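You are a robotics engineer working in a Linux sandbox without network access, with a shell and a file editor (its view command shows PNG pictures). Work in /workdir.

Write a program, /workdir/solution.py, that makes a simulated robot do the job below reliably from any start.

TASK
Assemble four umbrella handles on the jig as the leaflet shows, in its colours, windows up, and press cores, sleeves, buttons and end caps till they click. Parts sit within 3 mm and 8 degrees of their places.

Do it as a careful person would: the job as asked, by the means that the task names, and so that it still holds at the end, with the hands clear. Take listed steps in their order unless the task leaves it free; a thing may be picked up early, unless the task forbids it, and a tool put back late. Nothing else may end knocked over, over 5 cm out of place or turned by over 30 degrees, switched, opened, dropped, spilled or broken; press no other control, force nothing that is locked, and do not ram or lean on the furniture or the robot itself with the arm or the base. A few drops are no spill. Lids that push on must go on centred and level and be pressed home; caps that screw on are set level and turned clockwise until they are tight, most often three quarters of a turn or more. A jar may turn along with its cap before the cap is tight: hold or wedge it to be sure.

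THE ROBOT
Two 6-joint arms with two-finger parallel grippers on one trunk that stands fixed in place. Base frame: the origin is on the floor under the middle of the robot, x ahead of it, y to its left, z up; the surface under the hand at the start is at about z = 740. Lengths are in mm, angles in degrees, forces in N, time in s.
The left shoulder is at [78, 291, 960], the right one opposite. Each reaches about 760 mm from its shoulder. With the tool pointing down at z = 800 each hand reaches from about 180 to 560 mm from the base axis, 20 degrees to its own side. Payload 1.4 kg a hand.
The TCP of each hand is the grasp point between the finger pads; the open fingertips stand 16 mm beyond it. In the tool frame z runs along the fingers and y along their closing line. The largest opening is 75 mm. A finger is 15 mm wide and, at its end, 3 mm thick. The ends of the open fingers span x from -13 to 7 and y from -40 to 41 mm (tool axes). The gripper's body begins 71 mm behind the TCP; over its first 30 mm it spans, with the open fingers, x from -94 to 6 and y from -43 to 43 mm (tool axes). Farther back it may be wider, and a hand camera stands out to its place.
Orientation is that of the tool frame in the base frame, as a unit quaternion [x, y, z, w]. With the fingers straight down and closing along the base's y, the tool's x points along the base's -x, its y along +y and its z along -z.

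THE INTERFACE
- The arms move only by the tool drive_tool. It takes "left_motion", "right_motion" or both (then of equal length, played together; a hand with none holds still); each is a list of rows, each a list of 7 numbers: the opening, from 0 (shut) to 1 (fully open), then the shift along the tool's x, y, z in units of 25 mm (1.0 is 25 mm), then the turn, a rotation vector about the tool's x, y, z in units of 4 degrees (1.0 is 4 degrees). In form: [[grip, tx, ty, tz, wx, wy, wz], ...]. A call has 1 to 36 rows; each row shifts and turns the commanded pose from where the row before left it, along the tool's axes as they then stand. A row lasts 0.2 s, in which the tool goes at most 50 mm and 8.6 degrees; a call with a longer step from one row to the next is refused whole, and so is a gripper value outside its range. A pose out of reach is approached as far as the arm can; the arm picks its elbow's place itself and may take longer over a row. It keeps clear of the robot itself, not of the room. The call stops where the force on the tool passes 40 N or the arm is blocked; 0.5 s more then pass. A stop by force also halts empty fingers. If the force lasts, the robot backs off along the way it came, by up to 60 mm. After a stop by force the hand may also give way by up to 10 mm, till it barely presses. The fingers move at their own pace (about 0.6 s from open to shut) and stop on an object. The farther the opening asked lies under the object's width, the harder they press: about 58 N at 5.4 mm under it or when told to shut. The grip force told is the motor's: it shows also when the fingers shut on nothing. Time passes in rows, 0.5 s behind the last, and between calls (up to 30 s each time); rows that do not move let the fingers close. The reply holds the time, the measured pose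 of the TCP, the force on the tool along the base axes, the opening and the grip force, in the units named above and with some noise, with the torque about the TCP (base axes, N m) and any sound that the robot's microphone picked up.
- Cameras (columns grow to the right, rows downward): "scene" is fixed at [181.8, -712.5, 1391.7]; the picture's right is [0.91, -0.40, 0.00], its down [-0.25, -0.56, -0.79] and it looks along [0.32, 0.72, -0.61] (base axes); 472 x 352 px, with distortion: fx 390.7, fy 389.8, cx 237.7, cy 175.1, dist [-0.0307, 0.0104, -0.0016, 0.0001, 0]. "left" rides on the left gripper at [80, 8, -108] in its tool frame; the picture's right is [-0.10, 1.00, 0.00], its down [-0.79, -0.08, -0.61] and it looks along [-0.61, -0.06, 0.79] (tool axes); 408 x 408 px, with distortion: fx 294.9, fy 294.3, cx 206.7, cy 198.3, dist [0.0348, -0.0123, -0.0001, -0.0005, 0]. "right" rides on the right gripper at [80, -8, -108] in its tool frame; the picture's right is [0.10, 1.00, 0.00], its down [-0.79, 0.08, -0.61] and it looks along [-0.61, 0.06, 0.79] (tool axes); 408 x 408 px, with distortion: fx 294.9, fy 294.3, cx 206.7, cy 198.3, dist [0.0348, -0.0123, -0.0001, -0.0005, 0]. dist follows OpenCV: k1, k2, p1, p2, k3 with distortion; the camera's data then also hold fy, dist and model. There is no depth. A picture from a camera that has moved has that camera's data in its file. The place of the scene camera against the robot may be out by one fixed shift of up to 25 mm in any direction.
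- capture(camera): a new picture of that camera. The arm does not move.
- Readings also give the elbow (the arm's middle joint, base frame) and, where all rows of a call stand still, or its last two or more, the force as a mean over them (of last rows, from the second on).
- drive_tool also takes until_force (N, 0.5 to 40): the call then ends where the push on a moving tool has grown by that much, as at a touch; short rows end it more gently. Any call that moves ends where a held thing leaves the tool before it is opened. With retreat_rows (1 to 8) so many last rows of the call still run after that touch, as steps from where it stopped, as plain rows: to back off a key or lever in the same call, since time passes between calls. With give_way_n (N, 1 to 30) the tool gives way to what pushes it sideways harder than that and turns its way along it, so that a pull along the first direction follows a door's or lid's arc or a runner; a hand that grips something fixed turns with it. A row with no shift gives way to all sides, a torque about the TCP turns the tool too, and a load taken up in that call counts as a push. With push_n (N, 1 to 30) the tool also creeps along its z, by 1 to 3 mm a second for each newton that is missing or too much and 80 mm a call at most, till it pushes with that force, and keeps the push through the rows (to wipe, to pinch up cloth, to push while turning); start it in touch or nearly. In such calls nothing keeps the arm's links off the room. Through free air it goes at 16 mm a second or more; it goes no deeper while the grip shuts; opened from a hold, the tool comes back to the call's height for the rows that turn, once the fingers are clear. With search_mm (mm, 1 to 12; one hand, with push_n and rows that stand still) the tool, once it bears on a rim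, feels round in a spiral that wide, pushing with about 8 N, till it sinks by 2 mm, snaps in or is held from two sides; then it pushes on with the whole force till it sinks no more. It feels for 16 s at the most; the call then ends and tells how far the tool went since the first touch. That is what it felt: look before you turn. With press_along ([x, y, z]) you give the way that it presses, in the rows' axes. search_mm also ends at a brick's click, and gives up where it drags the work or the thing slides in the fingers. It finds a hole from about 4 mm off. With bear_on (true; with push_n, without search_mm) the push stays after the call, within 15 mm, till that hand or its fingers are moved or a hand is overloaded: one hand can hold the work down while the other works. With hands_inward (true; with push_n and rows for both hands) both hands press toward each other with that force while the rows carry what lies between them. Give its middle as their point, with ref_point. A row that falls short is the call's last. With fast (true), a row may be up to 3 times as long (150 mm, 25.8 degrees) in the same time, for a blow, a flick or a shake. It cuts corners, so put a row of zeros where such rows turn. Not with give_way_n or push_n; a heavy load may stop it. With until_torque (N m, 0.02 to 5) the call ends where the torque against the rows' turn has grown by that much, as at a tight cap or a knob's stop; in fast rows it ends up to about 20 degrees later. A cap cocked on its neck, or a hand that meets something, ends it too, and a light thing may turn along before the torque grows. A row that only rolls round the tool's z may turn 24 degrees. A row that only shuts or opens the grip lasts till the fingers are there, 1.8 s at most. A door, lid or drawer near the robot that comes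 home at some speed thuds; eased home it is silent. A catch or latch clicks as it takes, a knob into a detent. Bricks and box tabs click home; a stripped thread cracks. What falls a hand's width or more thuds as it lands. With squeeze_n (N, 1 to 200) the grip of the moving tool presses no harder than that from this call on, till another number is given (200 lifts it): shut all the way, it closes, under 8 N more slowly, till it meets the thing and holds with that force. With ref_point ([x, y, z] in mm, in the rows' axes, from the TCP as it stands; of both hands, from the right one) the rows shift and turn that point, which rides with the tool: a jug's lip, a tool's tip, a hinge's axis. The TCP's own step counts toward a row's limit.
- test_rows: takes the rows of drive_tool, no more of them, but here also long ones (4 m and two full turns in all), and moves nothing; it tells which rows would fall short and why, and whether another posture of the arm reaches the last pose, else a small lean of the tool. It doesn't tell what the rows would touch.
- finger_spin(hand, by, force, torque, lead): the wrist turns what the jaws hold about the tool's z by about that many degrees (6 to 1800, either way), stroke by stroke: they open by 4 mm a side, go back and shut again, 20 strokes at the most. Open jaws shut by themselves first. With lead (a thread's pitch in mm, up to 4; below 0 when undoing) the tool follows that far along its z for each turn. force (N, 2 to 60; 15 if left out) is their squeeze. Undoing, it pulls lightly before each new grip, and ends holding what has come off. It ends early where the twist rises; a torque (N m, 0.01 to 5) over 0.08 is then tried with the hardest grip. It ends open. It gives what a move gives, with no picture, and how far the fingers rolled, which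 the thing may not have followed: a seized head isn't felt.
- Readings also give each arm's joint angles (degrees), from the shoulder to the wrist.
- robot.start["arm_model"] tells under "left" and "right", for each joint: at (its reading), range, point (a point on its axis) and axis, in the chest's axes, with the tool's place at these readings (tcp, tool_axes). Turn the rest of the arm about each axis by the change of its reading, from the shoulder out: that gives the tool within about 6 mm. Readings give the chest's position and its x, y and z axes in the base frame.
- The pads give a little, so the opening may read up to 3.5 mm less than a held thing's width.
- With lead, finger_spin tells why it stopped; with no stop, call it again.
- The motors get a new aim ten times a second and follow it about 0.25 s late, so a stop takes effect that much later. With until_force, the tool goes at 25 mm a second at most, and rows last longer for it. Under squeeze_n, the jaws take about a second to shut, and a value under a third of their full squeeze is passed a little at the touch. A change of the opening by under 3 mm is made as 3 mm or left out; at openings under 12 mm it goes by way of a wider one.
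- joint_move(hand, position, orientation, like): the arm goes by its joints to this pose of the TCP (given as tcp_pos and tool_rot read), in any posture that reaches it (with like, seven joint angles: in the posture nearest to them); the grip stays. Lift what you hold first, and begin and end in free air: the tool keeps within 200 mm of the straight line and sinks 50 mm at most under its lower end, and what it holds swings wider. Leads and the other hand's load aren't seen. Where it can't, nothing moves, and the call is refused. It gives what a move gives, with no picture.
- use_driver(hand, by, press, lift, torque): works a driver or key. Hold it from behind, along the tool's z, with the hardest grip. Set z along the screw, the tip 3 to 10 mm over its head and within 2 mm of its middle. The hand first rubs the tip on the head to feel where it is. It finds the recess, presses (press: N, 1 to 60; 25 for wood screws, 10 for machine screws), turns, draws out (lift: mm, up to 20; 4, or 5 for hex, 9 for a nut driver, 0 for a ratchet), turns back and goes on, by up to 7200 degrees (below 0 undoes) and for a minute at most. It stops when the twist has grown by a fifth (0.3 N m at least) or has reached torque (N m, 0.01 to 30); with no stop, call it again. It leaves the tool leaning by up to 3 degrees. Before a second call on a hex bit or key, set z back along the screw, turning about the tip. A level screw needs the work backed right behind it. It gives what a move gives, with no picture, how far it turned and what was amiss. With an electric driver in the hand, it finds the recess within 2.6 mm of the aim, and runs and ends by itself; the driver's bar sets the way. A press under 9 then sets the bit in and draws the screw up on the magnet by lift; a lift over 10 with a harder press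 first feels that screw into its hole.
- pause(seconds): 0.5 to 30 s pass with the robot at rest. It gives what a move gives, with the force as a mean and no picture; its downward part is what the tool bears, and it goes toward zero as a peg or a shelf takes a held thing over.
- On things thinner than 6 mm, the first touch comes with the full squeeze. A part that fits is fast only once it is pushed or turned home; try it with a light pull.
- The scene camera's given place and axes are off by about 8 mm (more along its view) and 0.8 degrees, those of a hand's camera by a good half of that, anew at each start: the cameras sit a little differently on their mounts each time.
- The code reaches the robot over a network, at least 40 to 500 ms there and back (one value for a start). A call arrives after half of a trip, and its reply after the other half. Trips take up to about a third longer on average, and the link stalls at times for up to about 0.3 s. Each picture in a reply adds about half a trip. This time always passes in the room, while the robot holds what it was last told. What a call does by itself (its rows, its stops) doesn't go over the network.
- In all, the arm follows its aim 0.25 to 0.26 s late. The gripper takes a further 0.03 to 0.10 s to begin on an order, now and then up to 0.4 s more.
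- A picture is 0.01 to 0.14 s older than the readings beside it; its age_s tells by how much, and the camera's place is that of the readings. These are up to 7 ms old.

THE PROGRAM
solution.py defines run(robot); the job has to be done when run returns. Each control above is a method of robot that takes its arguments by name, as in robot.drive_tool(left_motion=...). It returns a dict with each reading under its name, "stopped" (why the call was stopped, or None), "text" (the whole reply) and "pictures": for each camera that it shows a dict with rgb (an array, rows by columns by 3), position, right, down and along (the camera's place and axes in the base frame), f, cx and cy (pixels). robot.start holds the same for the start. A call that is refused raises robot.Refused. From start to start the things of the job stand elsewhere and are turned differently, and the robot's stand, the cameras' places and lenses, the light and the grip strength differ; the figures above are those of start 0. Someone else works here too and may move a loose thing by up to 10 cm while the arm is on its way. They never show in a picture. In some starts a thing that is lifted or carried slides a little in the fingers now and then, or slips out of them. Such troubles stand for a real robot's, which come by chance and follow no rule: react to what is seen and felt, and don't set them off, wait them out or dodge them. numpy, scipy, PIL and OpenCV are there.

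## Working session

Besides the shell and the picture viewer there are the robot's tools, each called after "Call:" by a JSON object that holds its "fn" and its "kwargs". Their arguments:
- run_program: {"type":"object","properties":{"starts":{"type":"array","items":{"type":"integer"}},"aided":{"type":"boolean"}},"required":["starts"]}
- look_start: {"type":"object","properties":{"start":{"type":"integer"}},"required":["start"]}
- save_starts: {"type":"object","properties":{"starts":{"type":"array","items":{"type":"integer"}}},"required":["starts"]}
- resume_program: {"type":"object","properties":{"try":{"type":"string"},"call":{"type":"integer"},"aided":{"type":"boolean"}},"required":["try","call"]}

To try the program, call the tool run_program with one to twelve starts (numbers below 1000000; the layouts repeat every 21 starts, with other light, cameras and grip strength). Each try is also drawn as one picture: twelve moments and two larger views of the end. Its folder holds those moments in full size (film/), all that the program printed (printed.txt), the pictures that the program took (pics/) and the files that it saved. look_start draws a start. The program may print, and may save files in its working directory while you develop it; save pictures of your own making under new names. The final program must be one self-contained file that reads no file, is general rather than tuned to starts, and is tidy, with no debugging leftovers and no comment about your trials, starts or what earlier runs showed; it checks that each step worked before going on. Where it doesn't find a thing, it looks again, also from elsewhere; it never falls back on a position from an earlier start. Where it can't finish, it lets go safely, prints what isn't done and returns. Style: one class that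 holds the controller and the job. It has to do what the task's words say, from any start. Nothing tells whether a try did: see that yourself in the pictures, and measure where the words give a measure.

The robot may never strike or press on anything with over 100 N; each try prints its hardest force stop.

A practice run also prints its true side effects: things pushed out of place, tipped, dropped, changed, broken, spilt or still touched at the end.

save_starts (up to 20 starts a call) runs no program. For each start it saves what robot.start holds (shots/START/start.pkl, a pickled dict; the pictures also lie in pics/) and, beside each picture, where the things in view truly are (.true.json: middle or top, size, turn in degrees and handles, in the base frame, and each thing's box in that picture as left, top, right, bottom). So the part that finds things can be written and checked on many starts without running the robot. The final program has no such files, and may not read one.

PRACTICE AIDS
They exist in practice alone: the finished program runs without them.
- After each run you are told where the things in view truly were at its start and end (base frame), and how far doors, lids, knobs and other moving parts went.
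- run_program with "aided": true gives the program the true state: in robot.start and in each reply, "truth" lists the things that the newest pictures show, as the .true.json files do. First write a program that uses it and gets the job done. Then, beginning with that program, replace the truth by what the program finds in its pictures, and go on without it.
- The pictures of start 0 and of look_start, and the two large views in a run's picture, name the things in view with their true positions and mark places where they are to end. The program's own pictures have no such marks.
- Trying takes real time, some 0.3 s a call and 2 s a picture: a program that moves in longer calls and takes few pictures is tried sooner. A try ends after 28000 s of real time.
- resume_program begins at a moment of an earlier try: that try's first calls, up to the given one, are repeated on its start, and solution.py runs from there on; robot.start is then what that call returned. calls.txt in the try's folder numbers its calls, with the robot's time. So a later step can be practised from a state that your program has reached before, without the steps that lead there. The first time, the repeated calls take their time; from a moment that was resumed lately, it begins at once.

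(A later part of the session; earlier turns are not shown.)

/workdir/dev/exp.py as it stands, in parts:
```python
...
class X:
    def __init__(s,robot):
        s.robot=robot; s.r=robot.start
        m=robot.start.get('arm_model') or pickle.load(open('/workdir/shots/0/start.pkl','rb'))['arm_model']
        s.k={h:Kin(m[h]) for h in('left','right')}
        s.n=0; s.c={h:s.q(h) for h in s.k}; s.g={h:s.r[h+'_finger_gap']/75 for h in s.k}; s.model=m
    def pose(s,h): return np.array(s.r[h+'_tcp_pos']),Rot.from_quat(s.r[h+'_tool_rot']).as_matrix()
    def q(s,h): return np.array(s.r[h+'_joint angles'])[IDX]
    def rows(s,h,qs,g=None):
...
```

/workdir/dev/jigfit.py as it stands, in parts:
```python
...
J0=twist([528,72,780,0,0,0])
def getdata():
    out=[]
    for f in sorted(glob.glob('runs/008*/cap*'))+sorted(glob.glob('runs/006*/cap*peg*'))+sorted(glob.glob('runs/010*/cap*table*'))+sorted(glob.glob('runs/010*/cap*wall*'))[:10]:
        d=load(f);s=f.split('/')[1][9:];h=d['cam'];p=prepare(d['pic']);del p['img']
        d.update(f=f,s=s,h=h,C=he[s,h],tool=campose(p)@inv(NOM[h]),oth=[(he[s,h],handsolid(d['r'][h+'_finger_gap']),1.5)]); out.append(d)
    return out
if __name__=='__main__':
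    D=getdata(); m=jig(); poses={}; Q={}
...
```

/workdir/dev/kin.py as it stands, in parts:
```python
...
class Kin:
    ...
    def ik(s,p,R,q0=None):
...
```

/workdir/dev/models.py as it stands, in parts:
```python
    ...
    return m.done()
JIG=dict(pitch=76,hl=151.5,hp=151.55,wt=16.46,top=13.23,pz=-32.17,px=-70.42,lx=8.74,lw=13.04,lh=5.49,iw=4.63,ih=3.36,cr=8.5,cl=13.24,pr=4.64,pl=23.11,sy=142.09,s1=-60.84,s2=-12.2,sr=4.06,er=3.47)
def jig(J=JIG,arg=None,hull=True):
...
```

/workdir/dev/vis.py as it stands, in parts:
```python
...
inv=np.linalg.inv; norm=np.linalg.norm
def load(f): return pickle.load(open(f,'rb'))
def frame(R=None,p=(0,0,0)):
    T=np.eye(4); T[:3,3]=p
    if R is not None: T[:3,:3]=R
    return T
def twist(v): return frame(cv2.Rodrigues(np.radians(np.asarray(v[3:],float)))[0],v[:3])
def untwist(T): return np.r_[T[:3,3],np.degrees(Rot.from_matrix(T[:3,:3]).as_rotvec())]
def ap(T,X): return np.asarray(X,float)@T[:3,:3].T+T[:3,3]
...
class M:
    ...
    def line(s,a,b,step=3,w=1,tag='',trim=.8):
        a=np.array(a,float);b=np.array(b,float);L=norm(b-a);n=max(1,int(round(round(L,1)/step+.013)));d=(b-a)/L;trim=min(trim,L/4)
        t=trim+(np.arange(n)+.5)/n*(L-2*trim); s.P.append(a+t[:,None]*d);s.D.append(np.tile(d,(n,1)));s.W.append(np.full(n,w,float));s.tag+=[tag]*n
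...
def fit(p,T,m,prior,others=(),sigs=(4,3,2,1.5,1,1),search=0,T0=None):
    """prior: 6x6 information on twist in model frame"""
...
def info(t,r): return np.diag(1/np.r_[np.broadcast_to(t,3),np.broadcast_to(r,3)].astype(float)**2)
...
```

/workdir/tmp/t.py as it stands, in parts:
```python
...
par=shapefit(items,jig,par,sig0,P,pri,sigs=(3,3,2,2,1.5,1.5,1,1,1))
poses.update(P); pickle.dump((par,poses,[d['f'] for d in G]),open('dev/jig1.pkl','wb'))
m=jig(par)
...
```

View /workdir/tmp/a.png

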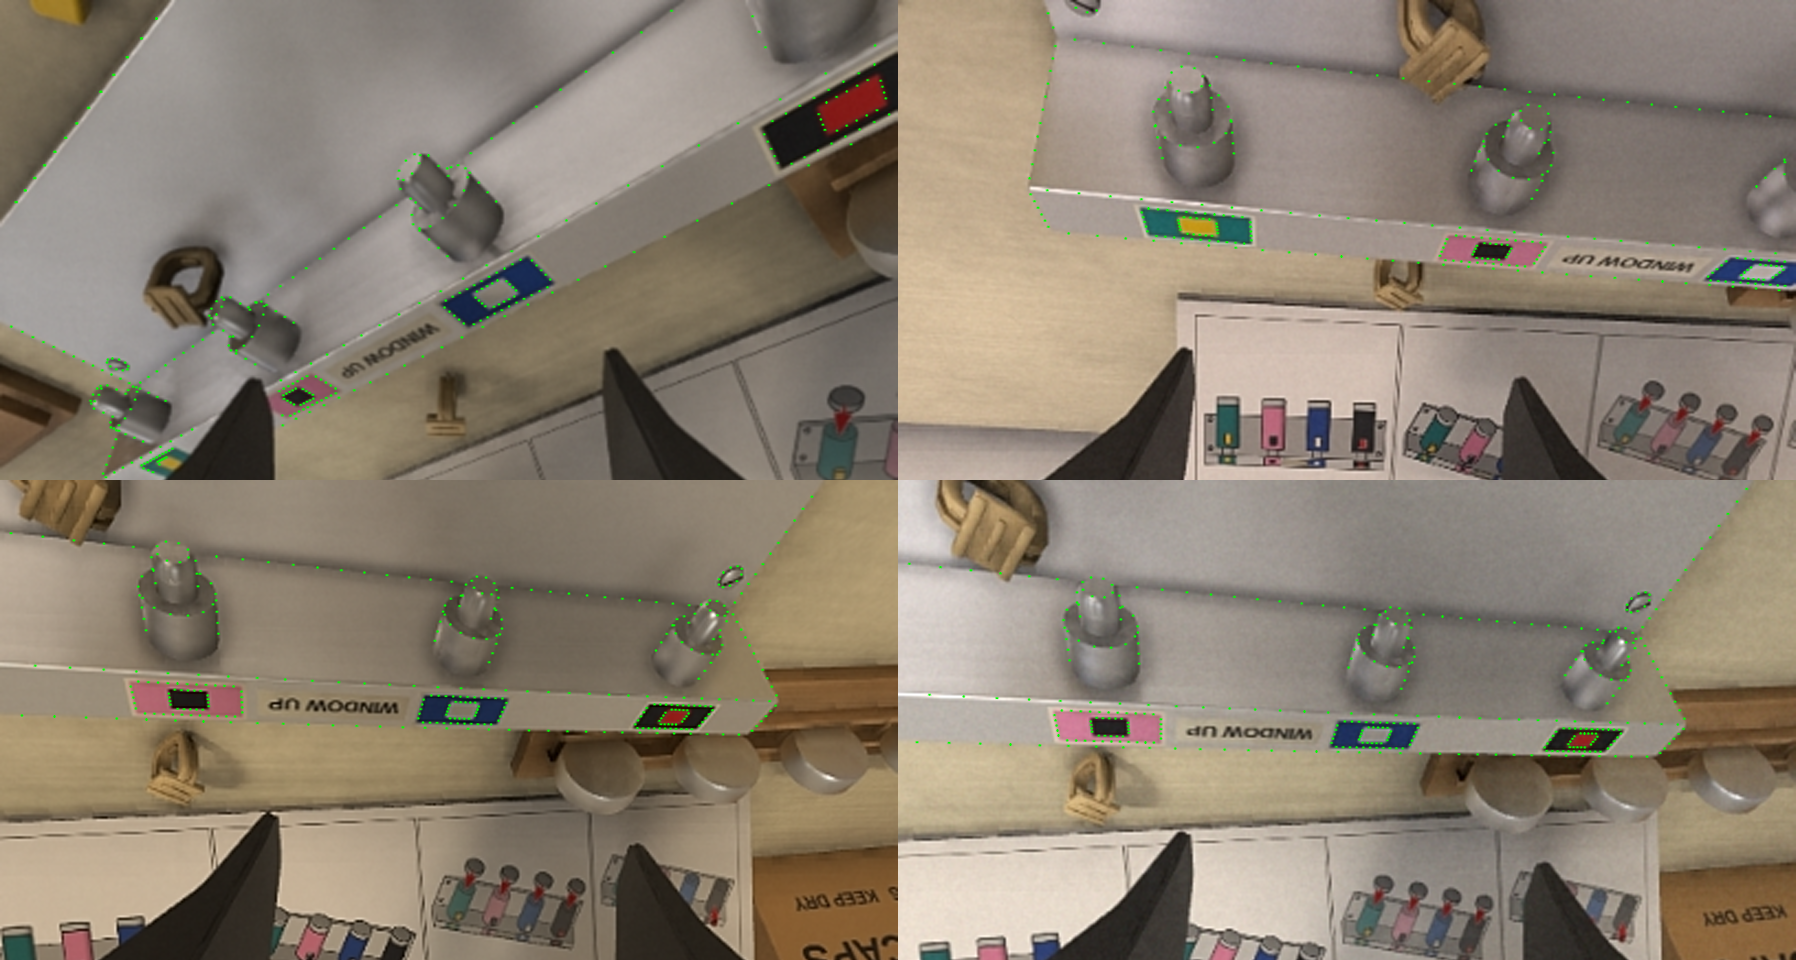

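```bash
cd /workdir
python3 - <<'E'
import re
s=open('dev/models.py').read()
s=re.sub(r"JIG=dict\(.*\)","JIG=dict(pitch=76,hl=151.5,hp=151.55,wt=16.46,top=13.23,pz=-32.17,px=-70.42,lx=8.74,lw=13.04,lh=5.49,iw=4.63,ih=3.36,cr=8.5,cl=13.24,pr=4.64,pl=23.11,sy=142.09,s1=-60.84,s2=-12.2,sr=4.06,er=3.47)",s)
s=s.replace(";m.line((g.px,-g.hp,g.pz-g.pth),(g.px,g.hp,g.pz-g.pth),step=7,tag='pb',w=.5)","").replace("g.pz-g.pth","g.pz-8")
s=s.replace("        m.line((g.wt,s*g.hl,g.top),(g.wt,s*g.hl,g.pz),step=4,tag='wv2')\n","")
open('dev/models.py','w').write(s)
E
cat > dev/armcal.py <<'E'
import sys;sys.path.insert(0,'dev')
from jigfit import *
import kin
from scipy.optimize import least_squares
def fk(k,q):
    T=np.eye(4);A=[];P=[];Ts=[]
    for i in range(6):
        A.append(T[:3,:3]@k.ax[i]);P.append(ap(T,k.pt[i]));R=cv2.Rodrigues(k.ax[i]*np.radians(q[i]-k.at[i]))[0]
        T=T@frame(R,k.pt[i]-R@k.pt[i])
    return T@frame(k.R0,k.tcp),np.array(A),np.array(P)
def grav(k,q):
    T,A,P=fk(k,q)
    ms=[(1,1.4,(P[1]+P[2])/2+.15*(P[2]-P[1])),(2,1.0,(P[2]+P[3])/2+.1*(P[3]-P[2])),(3,.45,(P[3]+P[4])/2),(4,.4,P[5]),(5,.7,ap(T,[-40,0,-90]))]
    return np.array([sum(-9.81*m*np.cross(A[j],c-P[j])[2]/1000 for l,m,c in ms if l>=j) for j in range(6)])
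def prep(D):
    for d in D:
        k=d['k']=kin.Kin((d.get('model') or load('shots/0/start.pkl')['arm_model'])[d['h']])
        q=np.array(d['r'][d['h']+'_joint angles'])[kin.IDX]; d['q']=k.ik(d['tool'][:3,3],d['tool'][:3,:3],q)[0]; d['g']=grav(k,d['q'])
        d['dev']=d['c'][d['h']]-d['q'] if 'c' in d else np.zeros(6)
def calib(G,use,show=True):
    keys=sorted({(d['s'],d['h']) for d in G}); n=len(keys)
    def un(x): return x[:6],x[6],x[7:13],x[13:19],x[19:19+6*n].reshape(n,6),x[19+6*n:19+12*n].reshape(n,6),x[19+12*n:].reshape(n,6)
    def pred(x,d):
        j,sc,c,b,off,he,ci=un(x); i=keys.index((d['s'],d['h']))
        q=d['q']+off[i]+(c+ci[i])*d['g']+b*np.clip(d['dev']/.4,-1,1)
        T=d['C']@twist(he[i])@inv(fk(d['k'],q)[0])@J0@twist(j); T[:3,3]/=1+sc/100; return T
    def res(x):
        j,sc,c,b,off,he,ci=un(x)
        return np.concatenate([d['L']@untwist(inv(d['T'])@pred(x,d)) for d in G]+[off.ravel()/3,(he/(np.array([.3,.3,.3,.2,.2,.2])*use.get('he',1))).ravel(),c/use.get('c',1e-4),b/use.get('b',1e-4),ci.ravel()/use.get('ci',1e-4)])
    x=least_squares(res,np.zeros(19+18*n),loss='soft_l1',max_nfev=12,x_scale='jac').x
    j,sc,c,b,off,he,ci=un(x)
    E=np.array([untwist(inv(d['C'])@pred(x,d)@inv(d['T'])@d['C']) for d in G])
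    if show:
        print(use,'jig',untwist(J0@twist(j)),'pitch',76*(1+sc/100),'c',c,'b',b); print(' rms tool',np.median(np.abs(E),0)*1.48)
        for i,k in enumerate(keys): print('  ',k,off[i],he[i],ci[i])
    return x,pred,E
def weight(d,H):
    Ad=np.stack([untwist(inv(d['T'])@d['C']@twist(e*.01)@inv(d['C'])@d['T'])/.01 for e in np.eye(6)],1)
    d['L']=np.linalg.cholesky(inv(inv(H+1e-6*np.eye(6))+Ad@np.diag([.7,.7,.7,.3,.3,.3])**2@Ad.T)).T
if __name__=='__main__':
    D=getdata(); prep(D); par,poses,good=load('dev/jig1.pkl'); m=jig(); G=[]
    for d in D:
        if d['f'] in good:
            d['T'],H,q,_=fit(d['pic'],poses[d['f']],m,info(20,4),d['oth'],sigs=(1,1)); weight(d,H); G.append(d)
    x,pred,E=calib(G,dict(c=2.))
    G=[]
    for d in D:
        d['T'],d['H'],d['Q'],_=fit(d['pic'],pred(x,d),m,info(10,2),d['oth'],search=15); weight(d,d['H'])
    print(np.array([d['Q'] for d in D]))
    pickle.dump([{k:v for k,v in d.items() if k not in('pic','oth')} for d in D],open('dev/cal.pkl','wb'))
E
time python3 dev/armcal.py
```

```text
{'c': 2.0} jig [521.12  71.61 783.22  -0.06   0.18   0.57] pitch 77.94181628111636 c [ 0.    0.01 -0.01  0.01 -1.35  0.23] b [-0. -0.  0. -0.  0. -0.]
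 rms tool [1.35 2.26 1.38 0.41 0.36 0.2 ]
   ('0', 'left') [-0.23  0.3   0.11  0.   -0.77 -0.86] [ 0.2  -0.15  0.06 -0.16 -0.09  0.02] [ 0. -0.  0.  0.  0.  0.]
   ('0', 'right') [ 1.07  0.   -0.14 -2.09  0.16 -0.13] [-0.38  0.06  0.14  0.08  0.92 -0.01] [-0. -0.  0. -0.  0.  0.]
   ('21', 'left') [-0.33  0.51 -0.03 -0.04 -0.83 -1.21] [ 0.35 -0.11 -0.01 -0.42 -0.27  0.04] [ 0. -0. -0.  0. -0. -0.]
   ('21', 'right') [ 0.8   0.18 -0.2  -2.06 -0.08 -0.26] [-0.19 -0.02  0.01  0.04  1.11  0.03] [ 0. -0. -0. -0. -0.  0.]
   ('42', 'left') [-0.33  0.47 -0.03 -0.02 -0.71 -1.09] [ 0.27 -0.1   0.01 -0.47 -0.29 -0.04] [ 0. -0. -0.  0. -0. -0.]
   ('42', 'right') [ 0.75  0.11 -0.14 -2.12 -0.13 -0.3 ] [-0.38 -0.01  0.02  0.04  1.27  0.03] [ 0.  0. -0.  0. -0.  0.]
[0.72 0.72 0.69 0.7  0.69 0.69 0.75 0.78 0.81 0.77 0.79 0.74 0.78 0.8  0.77 0.59 0.75 0.73 0.83 0.77 0.79 0.79 0.74 0.75 0.78 0.77 0.81 0.76 0.77 0.79 0.77 0.77 0.77 0.77 0.77 0.78 0.75 0.79 0.76
 0.77 0.7  0.73 0.67 0.68 0.69 0.66 0.78 0.75 0.74 0.78 0.78 0.71 0.77 0.77 0.75 0.8  0.75 0.74 0.77 0.71 0.62 0.74 0.77 0.8  0.77 0.74 0.78 0.76 0.73 0.72 0.75 0.72 0.74 0.72 0.78 0.78 0.81 0.8
 0.83 0.74 0.79 0.8  0.82 0.81 0.77 0.74 0.82 0.76 0.82 0.76 0.74 0.75 0.8  0.8  0.82 0.77 0.8  0.8  0.79 0.8  0.79 0.81 0.78 0.8  0.78 0.78 0.78 0.77 0.7  0.68 0.68 0.67 0.66 0.67 0.8  0.8  0.79
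 0.79 0.8  0.76 0.78 0.82 0.81 0.83 0.8  0.75 0.82 0.78 0.69 0.77 0.78 0.81 0.81 0.77 0.84 0.82 0.68 0.7  0.71 0.71 0.7  0.69 0.78 0.79 0.82 0.79 0.82 0.75 0.82 0.81 0.8  0.59 0.76 0.78 0.82 0.79
 0.82 0.8  0.77 0.76 0.8  0.8  0.84 0.79 0.82 0.8  0.8  0.79 0.78 0.79 0.78 0.78 0.77 0.8  0.79 0.8  0.72 0.73 0.71 0.72 0.75 0.72 0.85 0.84 0.81 0.85 0.85 0.79 0.82 0.84 0.83 0.85 0.83 0.79 0.88
 0.79 0.72 0.81 0.83 0.84 0.84 0.81 0.87 0.83 0.58 0.77 0.82 0.69 0.76 0.77 0.83 0.51 0.44 0.47 0.48 0.47 0.49 0.47 0.46 0.5  0.47 0.49 0.48 0.49 0.39 0.44 0.72 0.72 0.76 0.75 0.52 0.52 0.53 0.53
 0.53]
real	1m19.429s
user	1m15.623s
sys	0m4.447s
```

```bash
cd /workdir; ls; ls dev; wc -l dev/*.py; ls runs
```

```text
dev
pics
runs
shots
solution.py
start0
tmp
tr.py
up.py
__pycache__
armcal.py
cal.pkl
exp.py
fing.pkl
fing.py
fing2.pkl
jig0.pkl
jig1.pkl
jigfit.py
kin.py
models.py
show.py
vis.py
vis0.py
   50 dev/armcal.py
   38 dev/exp.py
   48 dev/fing.py
   23 dev/jigfit.py
   37 dev/kin.py
   33 dev/models.py
   20 dev/show.py
  158 dev/vis.py
   20 dev/vis0.py
  427 total
002_start1
003_start0
004_start0
005_start0
006_start0
007_start0
008_start0
008_start21
008_start42
010_start0
```

```bash
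cd /workdir; cat dev/kin.py dev/vis.py
```

```text
import numpy as np
from scipy.spatial.transform import Rotation as Rot
DOWN=np.diag([-1.,1,-1])
def rv(v): return Rot.from_rotvec(v).as_matrix()
def Rz(a): return rv([0,0,np.radians(a)])
def Ry(a): return rv([0,np.radians(a),0])
def Rx(a): return rv([np.radians(a),0,0])
def ori(yaw=0,pitch=0,roll=0):
    return Rz(yaw)@Ry(-pitch)@DOWN@Rz(roll)
IDX=[0,1,3,4,5,6]
class Kin:
    def __init__(s,m,chest=(0,0,960)):
        s.at=np.array(m['at'])[IDX]; s.rng=np.array(m['range'])[IDX]
        s.pt=np.array(m['point'])[IDX]+chest; s.ax=np.array(m['axis'])[IDX]
        s.ax/=np.linalg.norm(s.ax,axis=1)[:,None]
        s.tcp=np.array(m['tcp'])+chest; s.R0=Rot.from_matrix(np.array(m['tool_axes']).T).as_matrix()
    def fk(s,q,jac=False):
        R=np.eye(3);t=np.zeros(3);A=[];P=[]
        for i in range(6):
            A.append(R@s.ax[i]);P.append(R@s.pt[i]+t)
            Ri=rv(s.ax[i]*np.radians(q[i]-s.at[i]))
            t=t+R@(s.pt[i]-Ri@s.pt[i]);R=R@Ri
        p=R@s.tcp+t;R=R@s.R0
        if not jac: return p,R
        A=np.array(A);P=np.array(P)
        return p,R,np.vstack([np.cross(A,p-P).T,A.T]),P
    def ik(s,p,R,q0=None):
        q=np.array(s.at if q0 is None else q0,float)
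        for it in range(60):
            pp,RR,J,_=s.fk(q,True)
            e=np.r_[p-pp,200*Rot.from_matrix(R@RR.T).as_rotvec()]
            if np.linalg.norm(e)<0.05: break
            J[3:]*=200
            d=np.degrees(np.linalg.solve(J.T@J+25*np.eye(6),J.T@e))
            d*=min(1,20/np.abs(d).max())
            q=np.clip(q+d,s.rng[:,0],s.rng[:,1])
        return q,np.linalg.norm(e)
import os; os.environ["OPENBLAS_NUM_THREADS"]="1"
import numpy as np, cv2, pickle, glob
from scipy.spatial.transform import Rotation as Rot
from scipy.spatial import ConvexHull
inv=np.linalg.inv; norm=np.linalg.norm
def load(f): return pickle.load(open(f,'rb'))
def frame(R=None,p=(0,0,0)):
    T=np.eye(4); T[:3,3]=p
    if R is not None: T[:3,:3]=R
    return T
def twist(v): return frame(cv2.Rodrigues(np.radians(np.asarray(v[3:],float)))[0],v[:3])
def untwist(T): return np.r_[T[:3,3],np.degrees(Rot.from_matrix(T[:3,:3]).as_rotvec())]
def ap(T,X): return np.asarray(X,float)@T[:3,:3].T+T[:3,3]
def campose(p): return frame(Rot.from_matrix(np.c_[p['right'],p['down'],p['along']]).as_matrix(),p['position'])
def toolpose(r,h): return frame(Rot.from_quat(r[h+'_tool_rot']).as_matrix(),r[h+'_tcp_pos'])
def project(p,X):
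    z=np.maximum(X[...,2],1.); x=X[...,0]/z;y=X[...,1]/z;r=np.minimum(x*x+y*y,2.);k1,k2,p1,p2,k3=p['dist'];g=1+r*(k1+r*k2)
    return np.stack([p['cx']+p['f']*(x*g+2*p1*x*y+p2*(r+2*x*x)),p['cy']+p['fy']*(y*g+p1*(r+2*y*y)+2*p2*x*y)],-1)
def rays(p,u):
    K=np.array([[p['f'],0,p['cx']],[0,p['fy'],p['cy']],[0,0,1]])
    x=cv2.undistortPoints(np.asarray(u,float).reshape(-1,1,2),K,np.asarray(p['dist'],float))[:,0]
    return np.c_[x,np.ones(len(x))]
def prepare(p):
    img=cv2.GaussianBlur(cv2.resize(p['rgb'].astype(np.float32),None,fx=2,fy=2,interpolation=cv2.INTER_CUBIC),(0,0),1.2)
    gx=cv2.Sobel(img,-1,1,0,scale=.25); gy=cv2.Sobel(img,-1,0,1,scale=.25); m=np.full((1,3),1/3,np.float32)
    p['S']=cv2.merge([cv2.transform(a,m) for a in(gx*gx,gx*gy,gy*gy)]); p['img']=img
    return p
def sample(img,u):
    u=(2*u+.5).astype(np.float32); return cv2.remap(img,u[...,0],u[...,1],cv2.INTER_LINEAR)
def strength(p,u,n):
    S=sample(p['S'],u); nx,ny=n[:,None,0],n[:,None,1]
    return np.sqrt(np.maximum(S[...,0]*nx*nx+2*S[...,1]*nx*ny+S[...,2]*ny*ny,0))
# ---- models
class M:
    def __init__(s): s.P=[];s.D=[];s.W=[];s.cyl=[];s.solids=[];s.tag=[]
    def line(s,a,b,step=3,w=1,tag='',trim=.8):
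        a=np.array(a,float);b=np.array(b,float);L=norm(b-a);n=max(1,int(round(round(L,1)/step+.013)));d=(b-a)/L;trim=min(trim,L/4)
        t=trim+(np.arange(n)+.5)/n*(L-2*trim); s.P.append(a+t[:,None]*d);s.D.append(np.tile(d,(n,1)));s.W.append(np.full(n,w,float));s.tag+=[tag]*n
    def poly(s,pts,closed=True,**k):
        pts=list(pts)
        for a,b in zip(pts,pts[1:]+pts[:1] if closed else pts[1:]): s.line(a,b,**k)
    def rect(s,x0,x1,y0,y1,z,**k): s.poly([(x0,y0,z),(x1,y0,z),(x1,y1,z),(x0,y1,z)],**k)
    def solid(s,pts): s.solids.append(np.array(pts,float))
    def box(s,x0,x1,y0,y1,z0,z1,edges=True,**k):
        s.solid([(x,y,z) for x in(x0,x1) for y in(y0,y1) for z in(z0,z1)])
        if edges:
            s.rect(x0,x1,y0,y1,z0,**k);s.rect(x0,x1,y0,y1,z1,**k)
            for x in(x0,x1):
                for y in(y0,y1): s.line((x,y,z0),(x,y,z1),**k)
    def ring(s,x,r,y=0,z=0,n=24,w=1,tag='',a0=0,a1=360):
        a=np.radians(a0+(np.arange(n)+.5)/n*(a1-a0)); s.P.append(np.c_[np.full(n,x),y+r*np.sin(a),z+r*np.cos(a)]);s.D.append(np.c_[0*a,np.cos(a),-np.sin(a)]);s.W.append(np.full(n,w,float));s.tag+=[tag]*n
    def rod(s,x0,x1,r,y=0,z=0,n=5,w=1,tag='',r1=None):
        r1=r if r1 is None else r1
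        a=np.arange(16)*np.pi/8; s.solid([(x,y+q*np.sin(t),z+q*np.cos(t)) for x,q in((x0,r),(x1,r1)) for t in a])
        if n: s.cyl.append((x0,x1,r,r1,y,z,n,w,tag))
    def done(s,hull=True):
        s.P=np.vstack(s.P) if s.P else np.zeros((0,3));s.D=np.vstack(s.D) if s.D else np.zeros((0,3));s.W=np.concatenate(s.W) if s.W else np.zeros(0)
        if hull: s.planes=[np.unique(np.round(ConvexHull(v).equations,4),axis=0) for v in s.solids]
        return s
    def edges(s,eye):
        P,D,W,tag=[s.P],[s.D],[s.W],list(s.tag)
        for x0,x1,r,r1,y,z,n,w,tg in s.cyl:
            e=eye[1:]-(y,z);a=np.arctan2(e[0],e[1]);b=np.arccos(min(1,r/max(norm(e),1e-6)));t=(np.arange(n)+.5)/n;q=r+(r1-r)*t
            for c in(a-b,a+b):
                P.append(np.c_[x0+(x1-x0)*t,y+q*np.sin(c),z+q*np.cos(c)]);D.append(np.tile([1.,0,0],(n,1)));W.append(np.full(n,w,float));tag+=[tg]*n
        return np.vstack(P),np.vstack(D),np.concatenate(W),np.array(tag)
def hidden(X,T,m,grow=0.):
    """X in camera frame; T camera<-model"""
    Ti=inv(T);o=Ti[:3,3];d=X@Ti[:3,:3].T;out=np.zeros(len(X),bool)
    for E in m.planes:
        a=d@E[:,:3].T;b=-(E[:,:3]@o+E[:,3]-grow)
        with np.errstate(divide='ignore',invalid='ignore'): t=b/a
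        t0=np.where(a<0,t,0).max(1);t1=np.where(a>0,t,1).min(1)
        out|=np.maximum(t0,0)<np.minimum(t1,1)
    return out
def visible(p,T,m,others=()):
    P,D,W,tag=m.edges(inv(T)[:3,3]);X=ap(T,P);u=project(p,X);h,w=p['rgb'].shape[:2]
    ok=(X[:,2]>20)&(u[:,0]>3)&(u[:,0]<w-4)&(u[:,1]>3)&(u[:,1]<h-4)
    if 'mask' in p: ok[ok]=~p['mask'][u[ok,1].astype(int),u[ok,0].astype(int)]
    ok[ok]=~hidden(X[ok],T,m,-.25)
    for To,mo,g in others: ok[ok]=~hidden(X[ok],To,mo,g)
    return P,D,W,tag,ok
def normals(p,T,P,D):
    u=project(p,ap(T,P));t=project(p,ap(T,P+.2*D))-u;t/=norm(t,axis=1)[:,None]+1e-9
    return u,np.c_[-t[:,1],t[:,0]]
def match(p,u,n,sig,floor=2.5):
    R=2.5*sig+1;o=np.arange(-R,R+.01,.25);t=np.c_[n[:,1],-n[:,0]]
    U=u[:,None]+o[None,:,None]*n[:,None]
    E=sum(strength(p,U+k*t[:,None],n) for k in(-.8,0,.8))/3
    c=E[:,1:-1];pk=(c>=E[:,:-2])&(c>E[:,2:])&(c>floor)
    sc=pk*np.sqrt(c)*np.exp(-.5*(o[1:-1]/sig)**2);i=sc.argmax(1);k=np.arange(len(u))
    ok=sc[k,i]>0; j=np.clip(i+1,2,len(o)-3); a,b,d=E[k,j-2],E[k,j],E[k,j+2]
    off=o[j]+.5*np.clip(.5*(a-d)/np.minimum(a-2*b+d,-1e-6),-.5,.5)
    return off,np.where(ok,b*b/(b*b+36),0)
def shift(p,u,n,W,R,step=1.5):
    g=np.arange(-R,R+.01,step);d=np.stack(np.meshgrid(g,g),-1).reshape(-1,2)
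    E=strength(p,u[:,None]+d[None],n);Et=strength(p,u[:,None]+d[None],np.c_[n[:,1],-n[:,0]])
    E=np.maximum(E-Et,0); sc=W@(E/(E+8))*np.exp(-.15*(d**2).sum(1)/R**2)
    return d[sc.argmax()]
def fit(p,T,m,prior,others=(),sigs=(4,3,2,1.5,1,1),search=0,T0=None):
    """prior: 6x6 information on twist in model frame"""
    T0=T if T0 is None else T0
    for it,sig in enumerate(sigs):
        P,D,W,tag,ok=visible(p,T,m,others);P,D,W=P[ok],D[ok],W[ok]
        if len(P)<8: return T,np.zeros((6,6)),0,0
        u,n=normals(p,T,P,D);d=shift(p,u,n,W,search) if it==0 and search else np.zeros(2)
        off,w=match(p,u+d,n,sig);goal=(n*(u+d)).sum(1)+off
        for k in range(3):
            u=project(p,ap(T,P));r=goal-(n*u).sum(1)
            J=np.stack([(n*(project(p,ap(T@twist(e*.01),P))-u)).sum(1)/.01 for e in np.eye(6)],1)
            ww=W*w/(1+((r-(n@d if k==0 else 0))/(.5*sig))**2)/(.7*sig)**2
            H=J.T@(J*ww[:,None]);e=untwist(inv(T)@T0)
            T=T@twist(np.linalg.solve(H+prior,J.T@(ww*r)+prior@e))
    good=W*w*np.exp(-.5*(r/.8)**2)
    return T,H,good.sum()/W.sum(),good.sum()
def draw(p,items,s=2,gamma=False):
    im=p['rgb'][:,:,::-1]
    if gamma: im=(255*(im/255.)**.55).astype(np.uint8)
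    im=cv2.resize(np.ascontiguousarray(im),None,fx=s,fy=s,interpolation=cv2.INTER_CUBIC)
    for T,m,oth,col in items:
        P,D,W,tag,ok=visible(p,T,m,oth)
        for u in project(p,ap(T,P[ok])): cv2.circle(im,tuple(np.round(((u+.5)*s-.5)*16).astype(int)),10,col,-1,cv2.LINE_AA,4)
    return im
def grid(ims,cols):
    H=max(i.shape[0] for i in ims);W=max(i.shape[1] for i in ims);o=np.zeros((H*((len(ims)+cols-1)//cols),W*cols,3),np.uint8)
    for k,i in enumerate(ims): o[k//cols*H:k//cols*H+i.shape[0],k%cols*W:k%cols*W+i.shape[1]]=i
    return o
def info(t,r): return np.diag(1/np.r_[np.broadcast_to(t,3),np.broadcast_to(r,3)].astype(float)**2)
NOM={'right':twist([80.37,-8.28,-107.76,-30.58,-27.75,81.13]),'left':twist([78.79,7.66,-107.94,-28.45,-31.37,91.8])}
def shapefit(items,build,par,sig0,poses,priors,sigs=(3,2,1.5,1,1),verbose=True):
    """items: (pic, posekey, arg, pre, others); T = pre @ poses[key]; priors[key]=(T0,info); build(par,arg,hull)"""
    names=list(sig0); keys=list(poses); N=len(names); p0=dict(par); par=dict(par)
    for sig in sigs:
        H=np.zeros((N+6*len(keys),)*2); g=np.zeros(len(H)); cache={}; res=[]; tags=[]
        for p,key,arg,pre,oth in items:
            if arg not in cache: cache[arg]=[build(par,arg,True)]+[build({**par,k:par[k]+1e-3},arg,False) for k in names]
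            ms=cache[arg]; T=pre@poses[key]
            P,D,W,tag,ok=visible(p,T,ms[0],oth)
            if ok.sum()<5: continue
            u,n=normals(p,T,P[ok],D[ok]); r,w=match(p,u,n,sig); eye=inv(T)[:3,3]
            J=[]
            for m in ms[1:]:
                Q=m.edges(eye)[0]; J.append((n*(project(p,ap(T,Q[ok]))-u)).sum(1)/1e-3 if len(Q)==len(P) else 0*r)
            J+=[(n*(project(p,ap(T@twist(e*.01),P[ok]))-u)).sum(1)/.01 for e in np.eye(6)]
            J=np.stack(J,1); ww=W[ok]*w/(1+(r/(.5*sig))**2)/(.7*sig)**2
            ix=np.r_[np.arange(N),N+6*keys.index(key)+np.arange(6)]
            H[np.ix_(ix,ix)]+=J.T@(J*ww[:,None]); g[ix]+=J.T@(ww*r); res.append(np.c_[r,w]); tags+=list(tag[ok])
        for i,k in enumerate(names): H[i,i]+=sig0[k]**-2; g[i]+=(p0[k]-par[k])*sig0[k]**-2
        for i,k in enumerate(keys):
            ix=slice(N+6*i,N+6*i+6); T0,I=priors[k]; H[ix,ix]+=I; g[ix]+=I@untwist(inv(poses[k])@T0)
        d=np.linalg.solve(H,g)
        for i,k in enumerate(names): par[k]+=d[i]
        for i,k in enumerate(keys): poses[k]=poses[k]@twist(d[N+6*i:N+6*i+6])
    res=np.vstack(res); tags=np.array(tags); sd=np.sqrt(np.diag(inv(H)))
    if verbose:
        print(' '.join('%s=%.2f(%.2f)'%(k,par[k],sd[i]) for i,k in enumerate(names)))
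        print(' | '.join('%s n%d w%.2f mad%.2f'%(t,(tags==t).sum(),res[tags==t,1].mean(),np.median(np.abs(res[tags==t,0]))) for t in np.unique(tags)))
    return par
```

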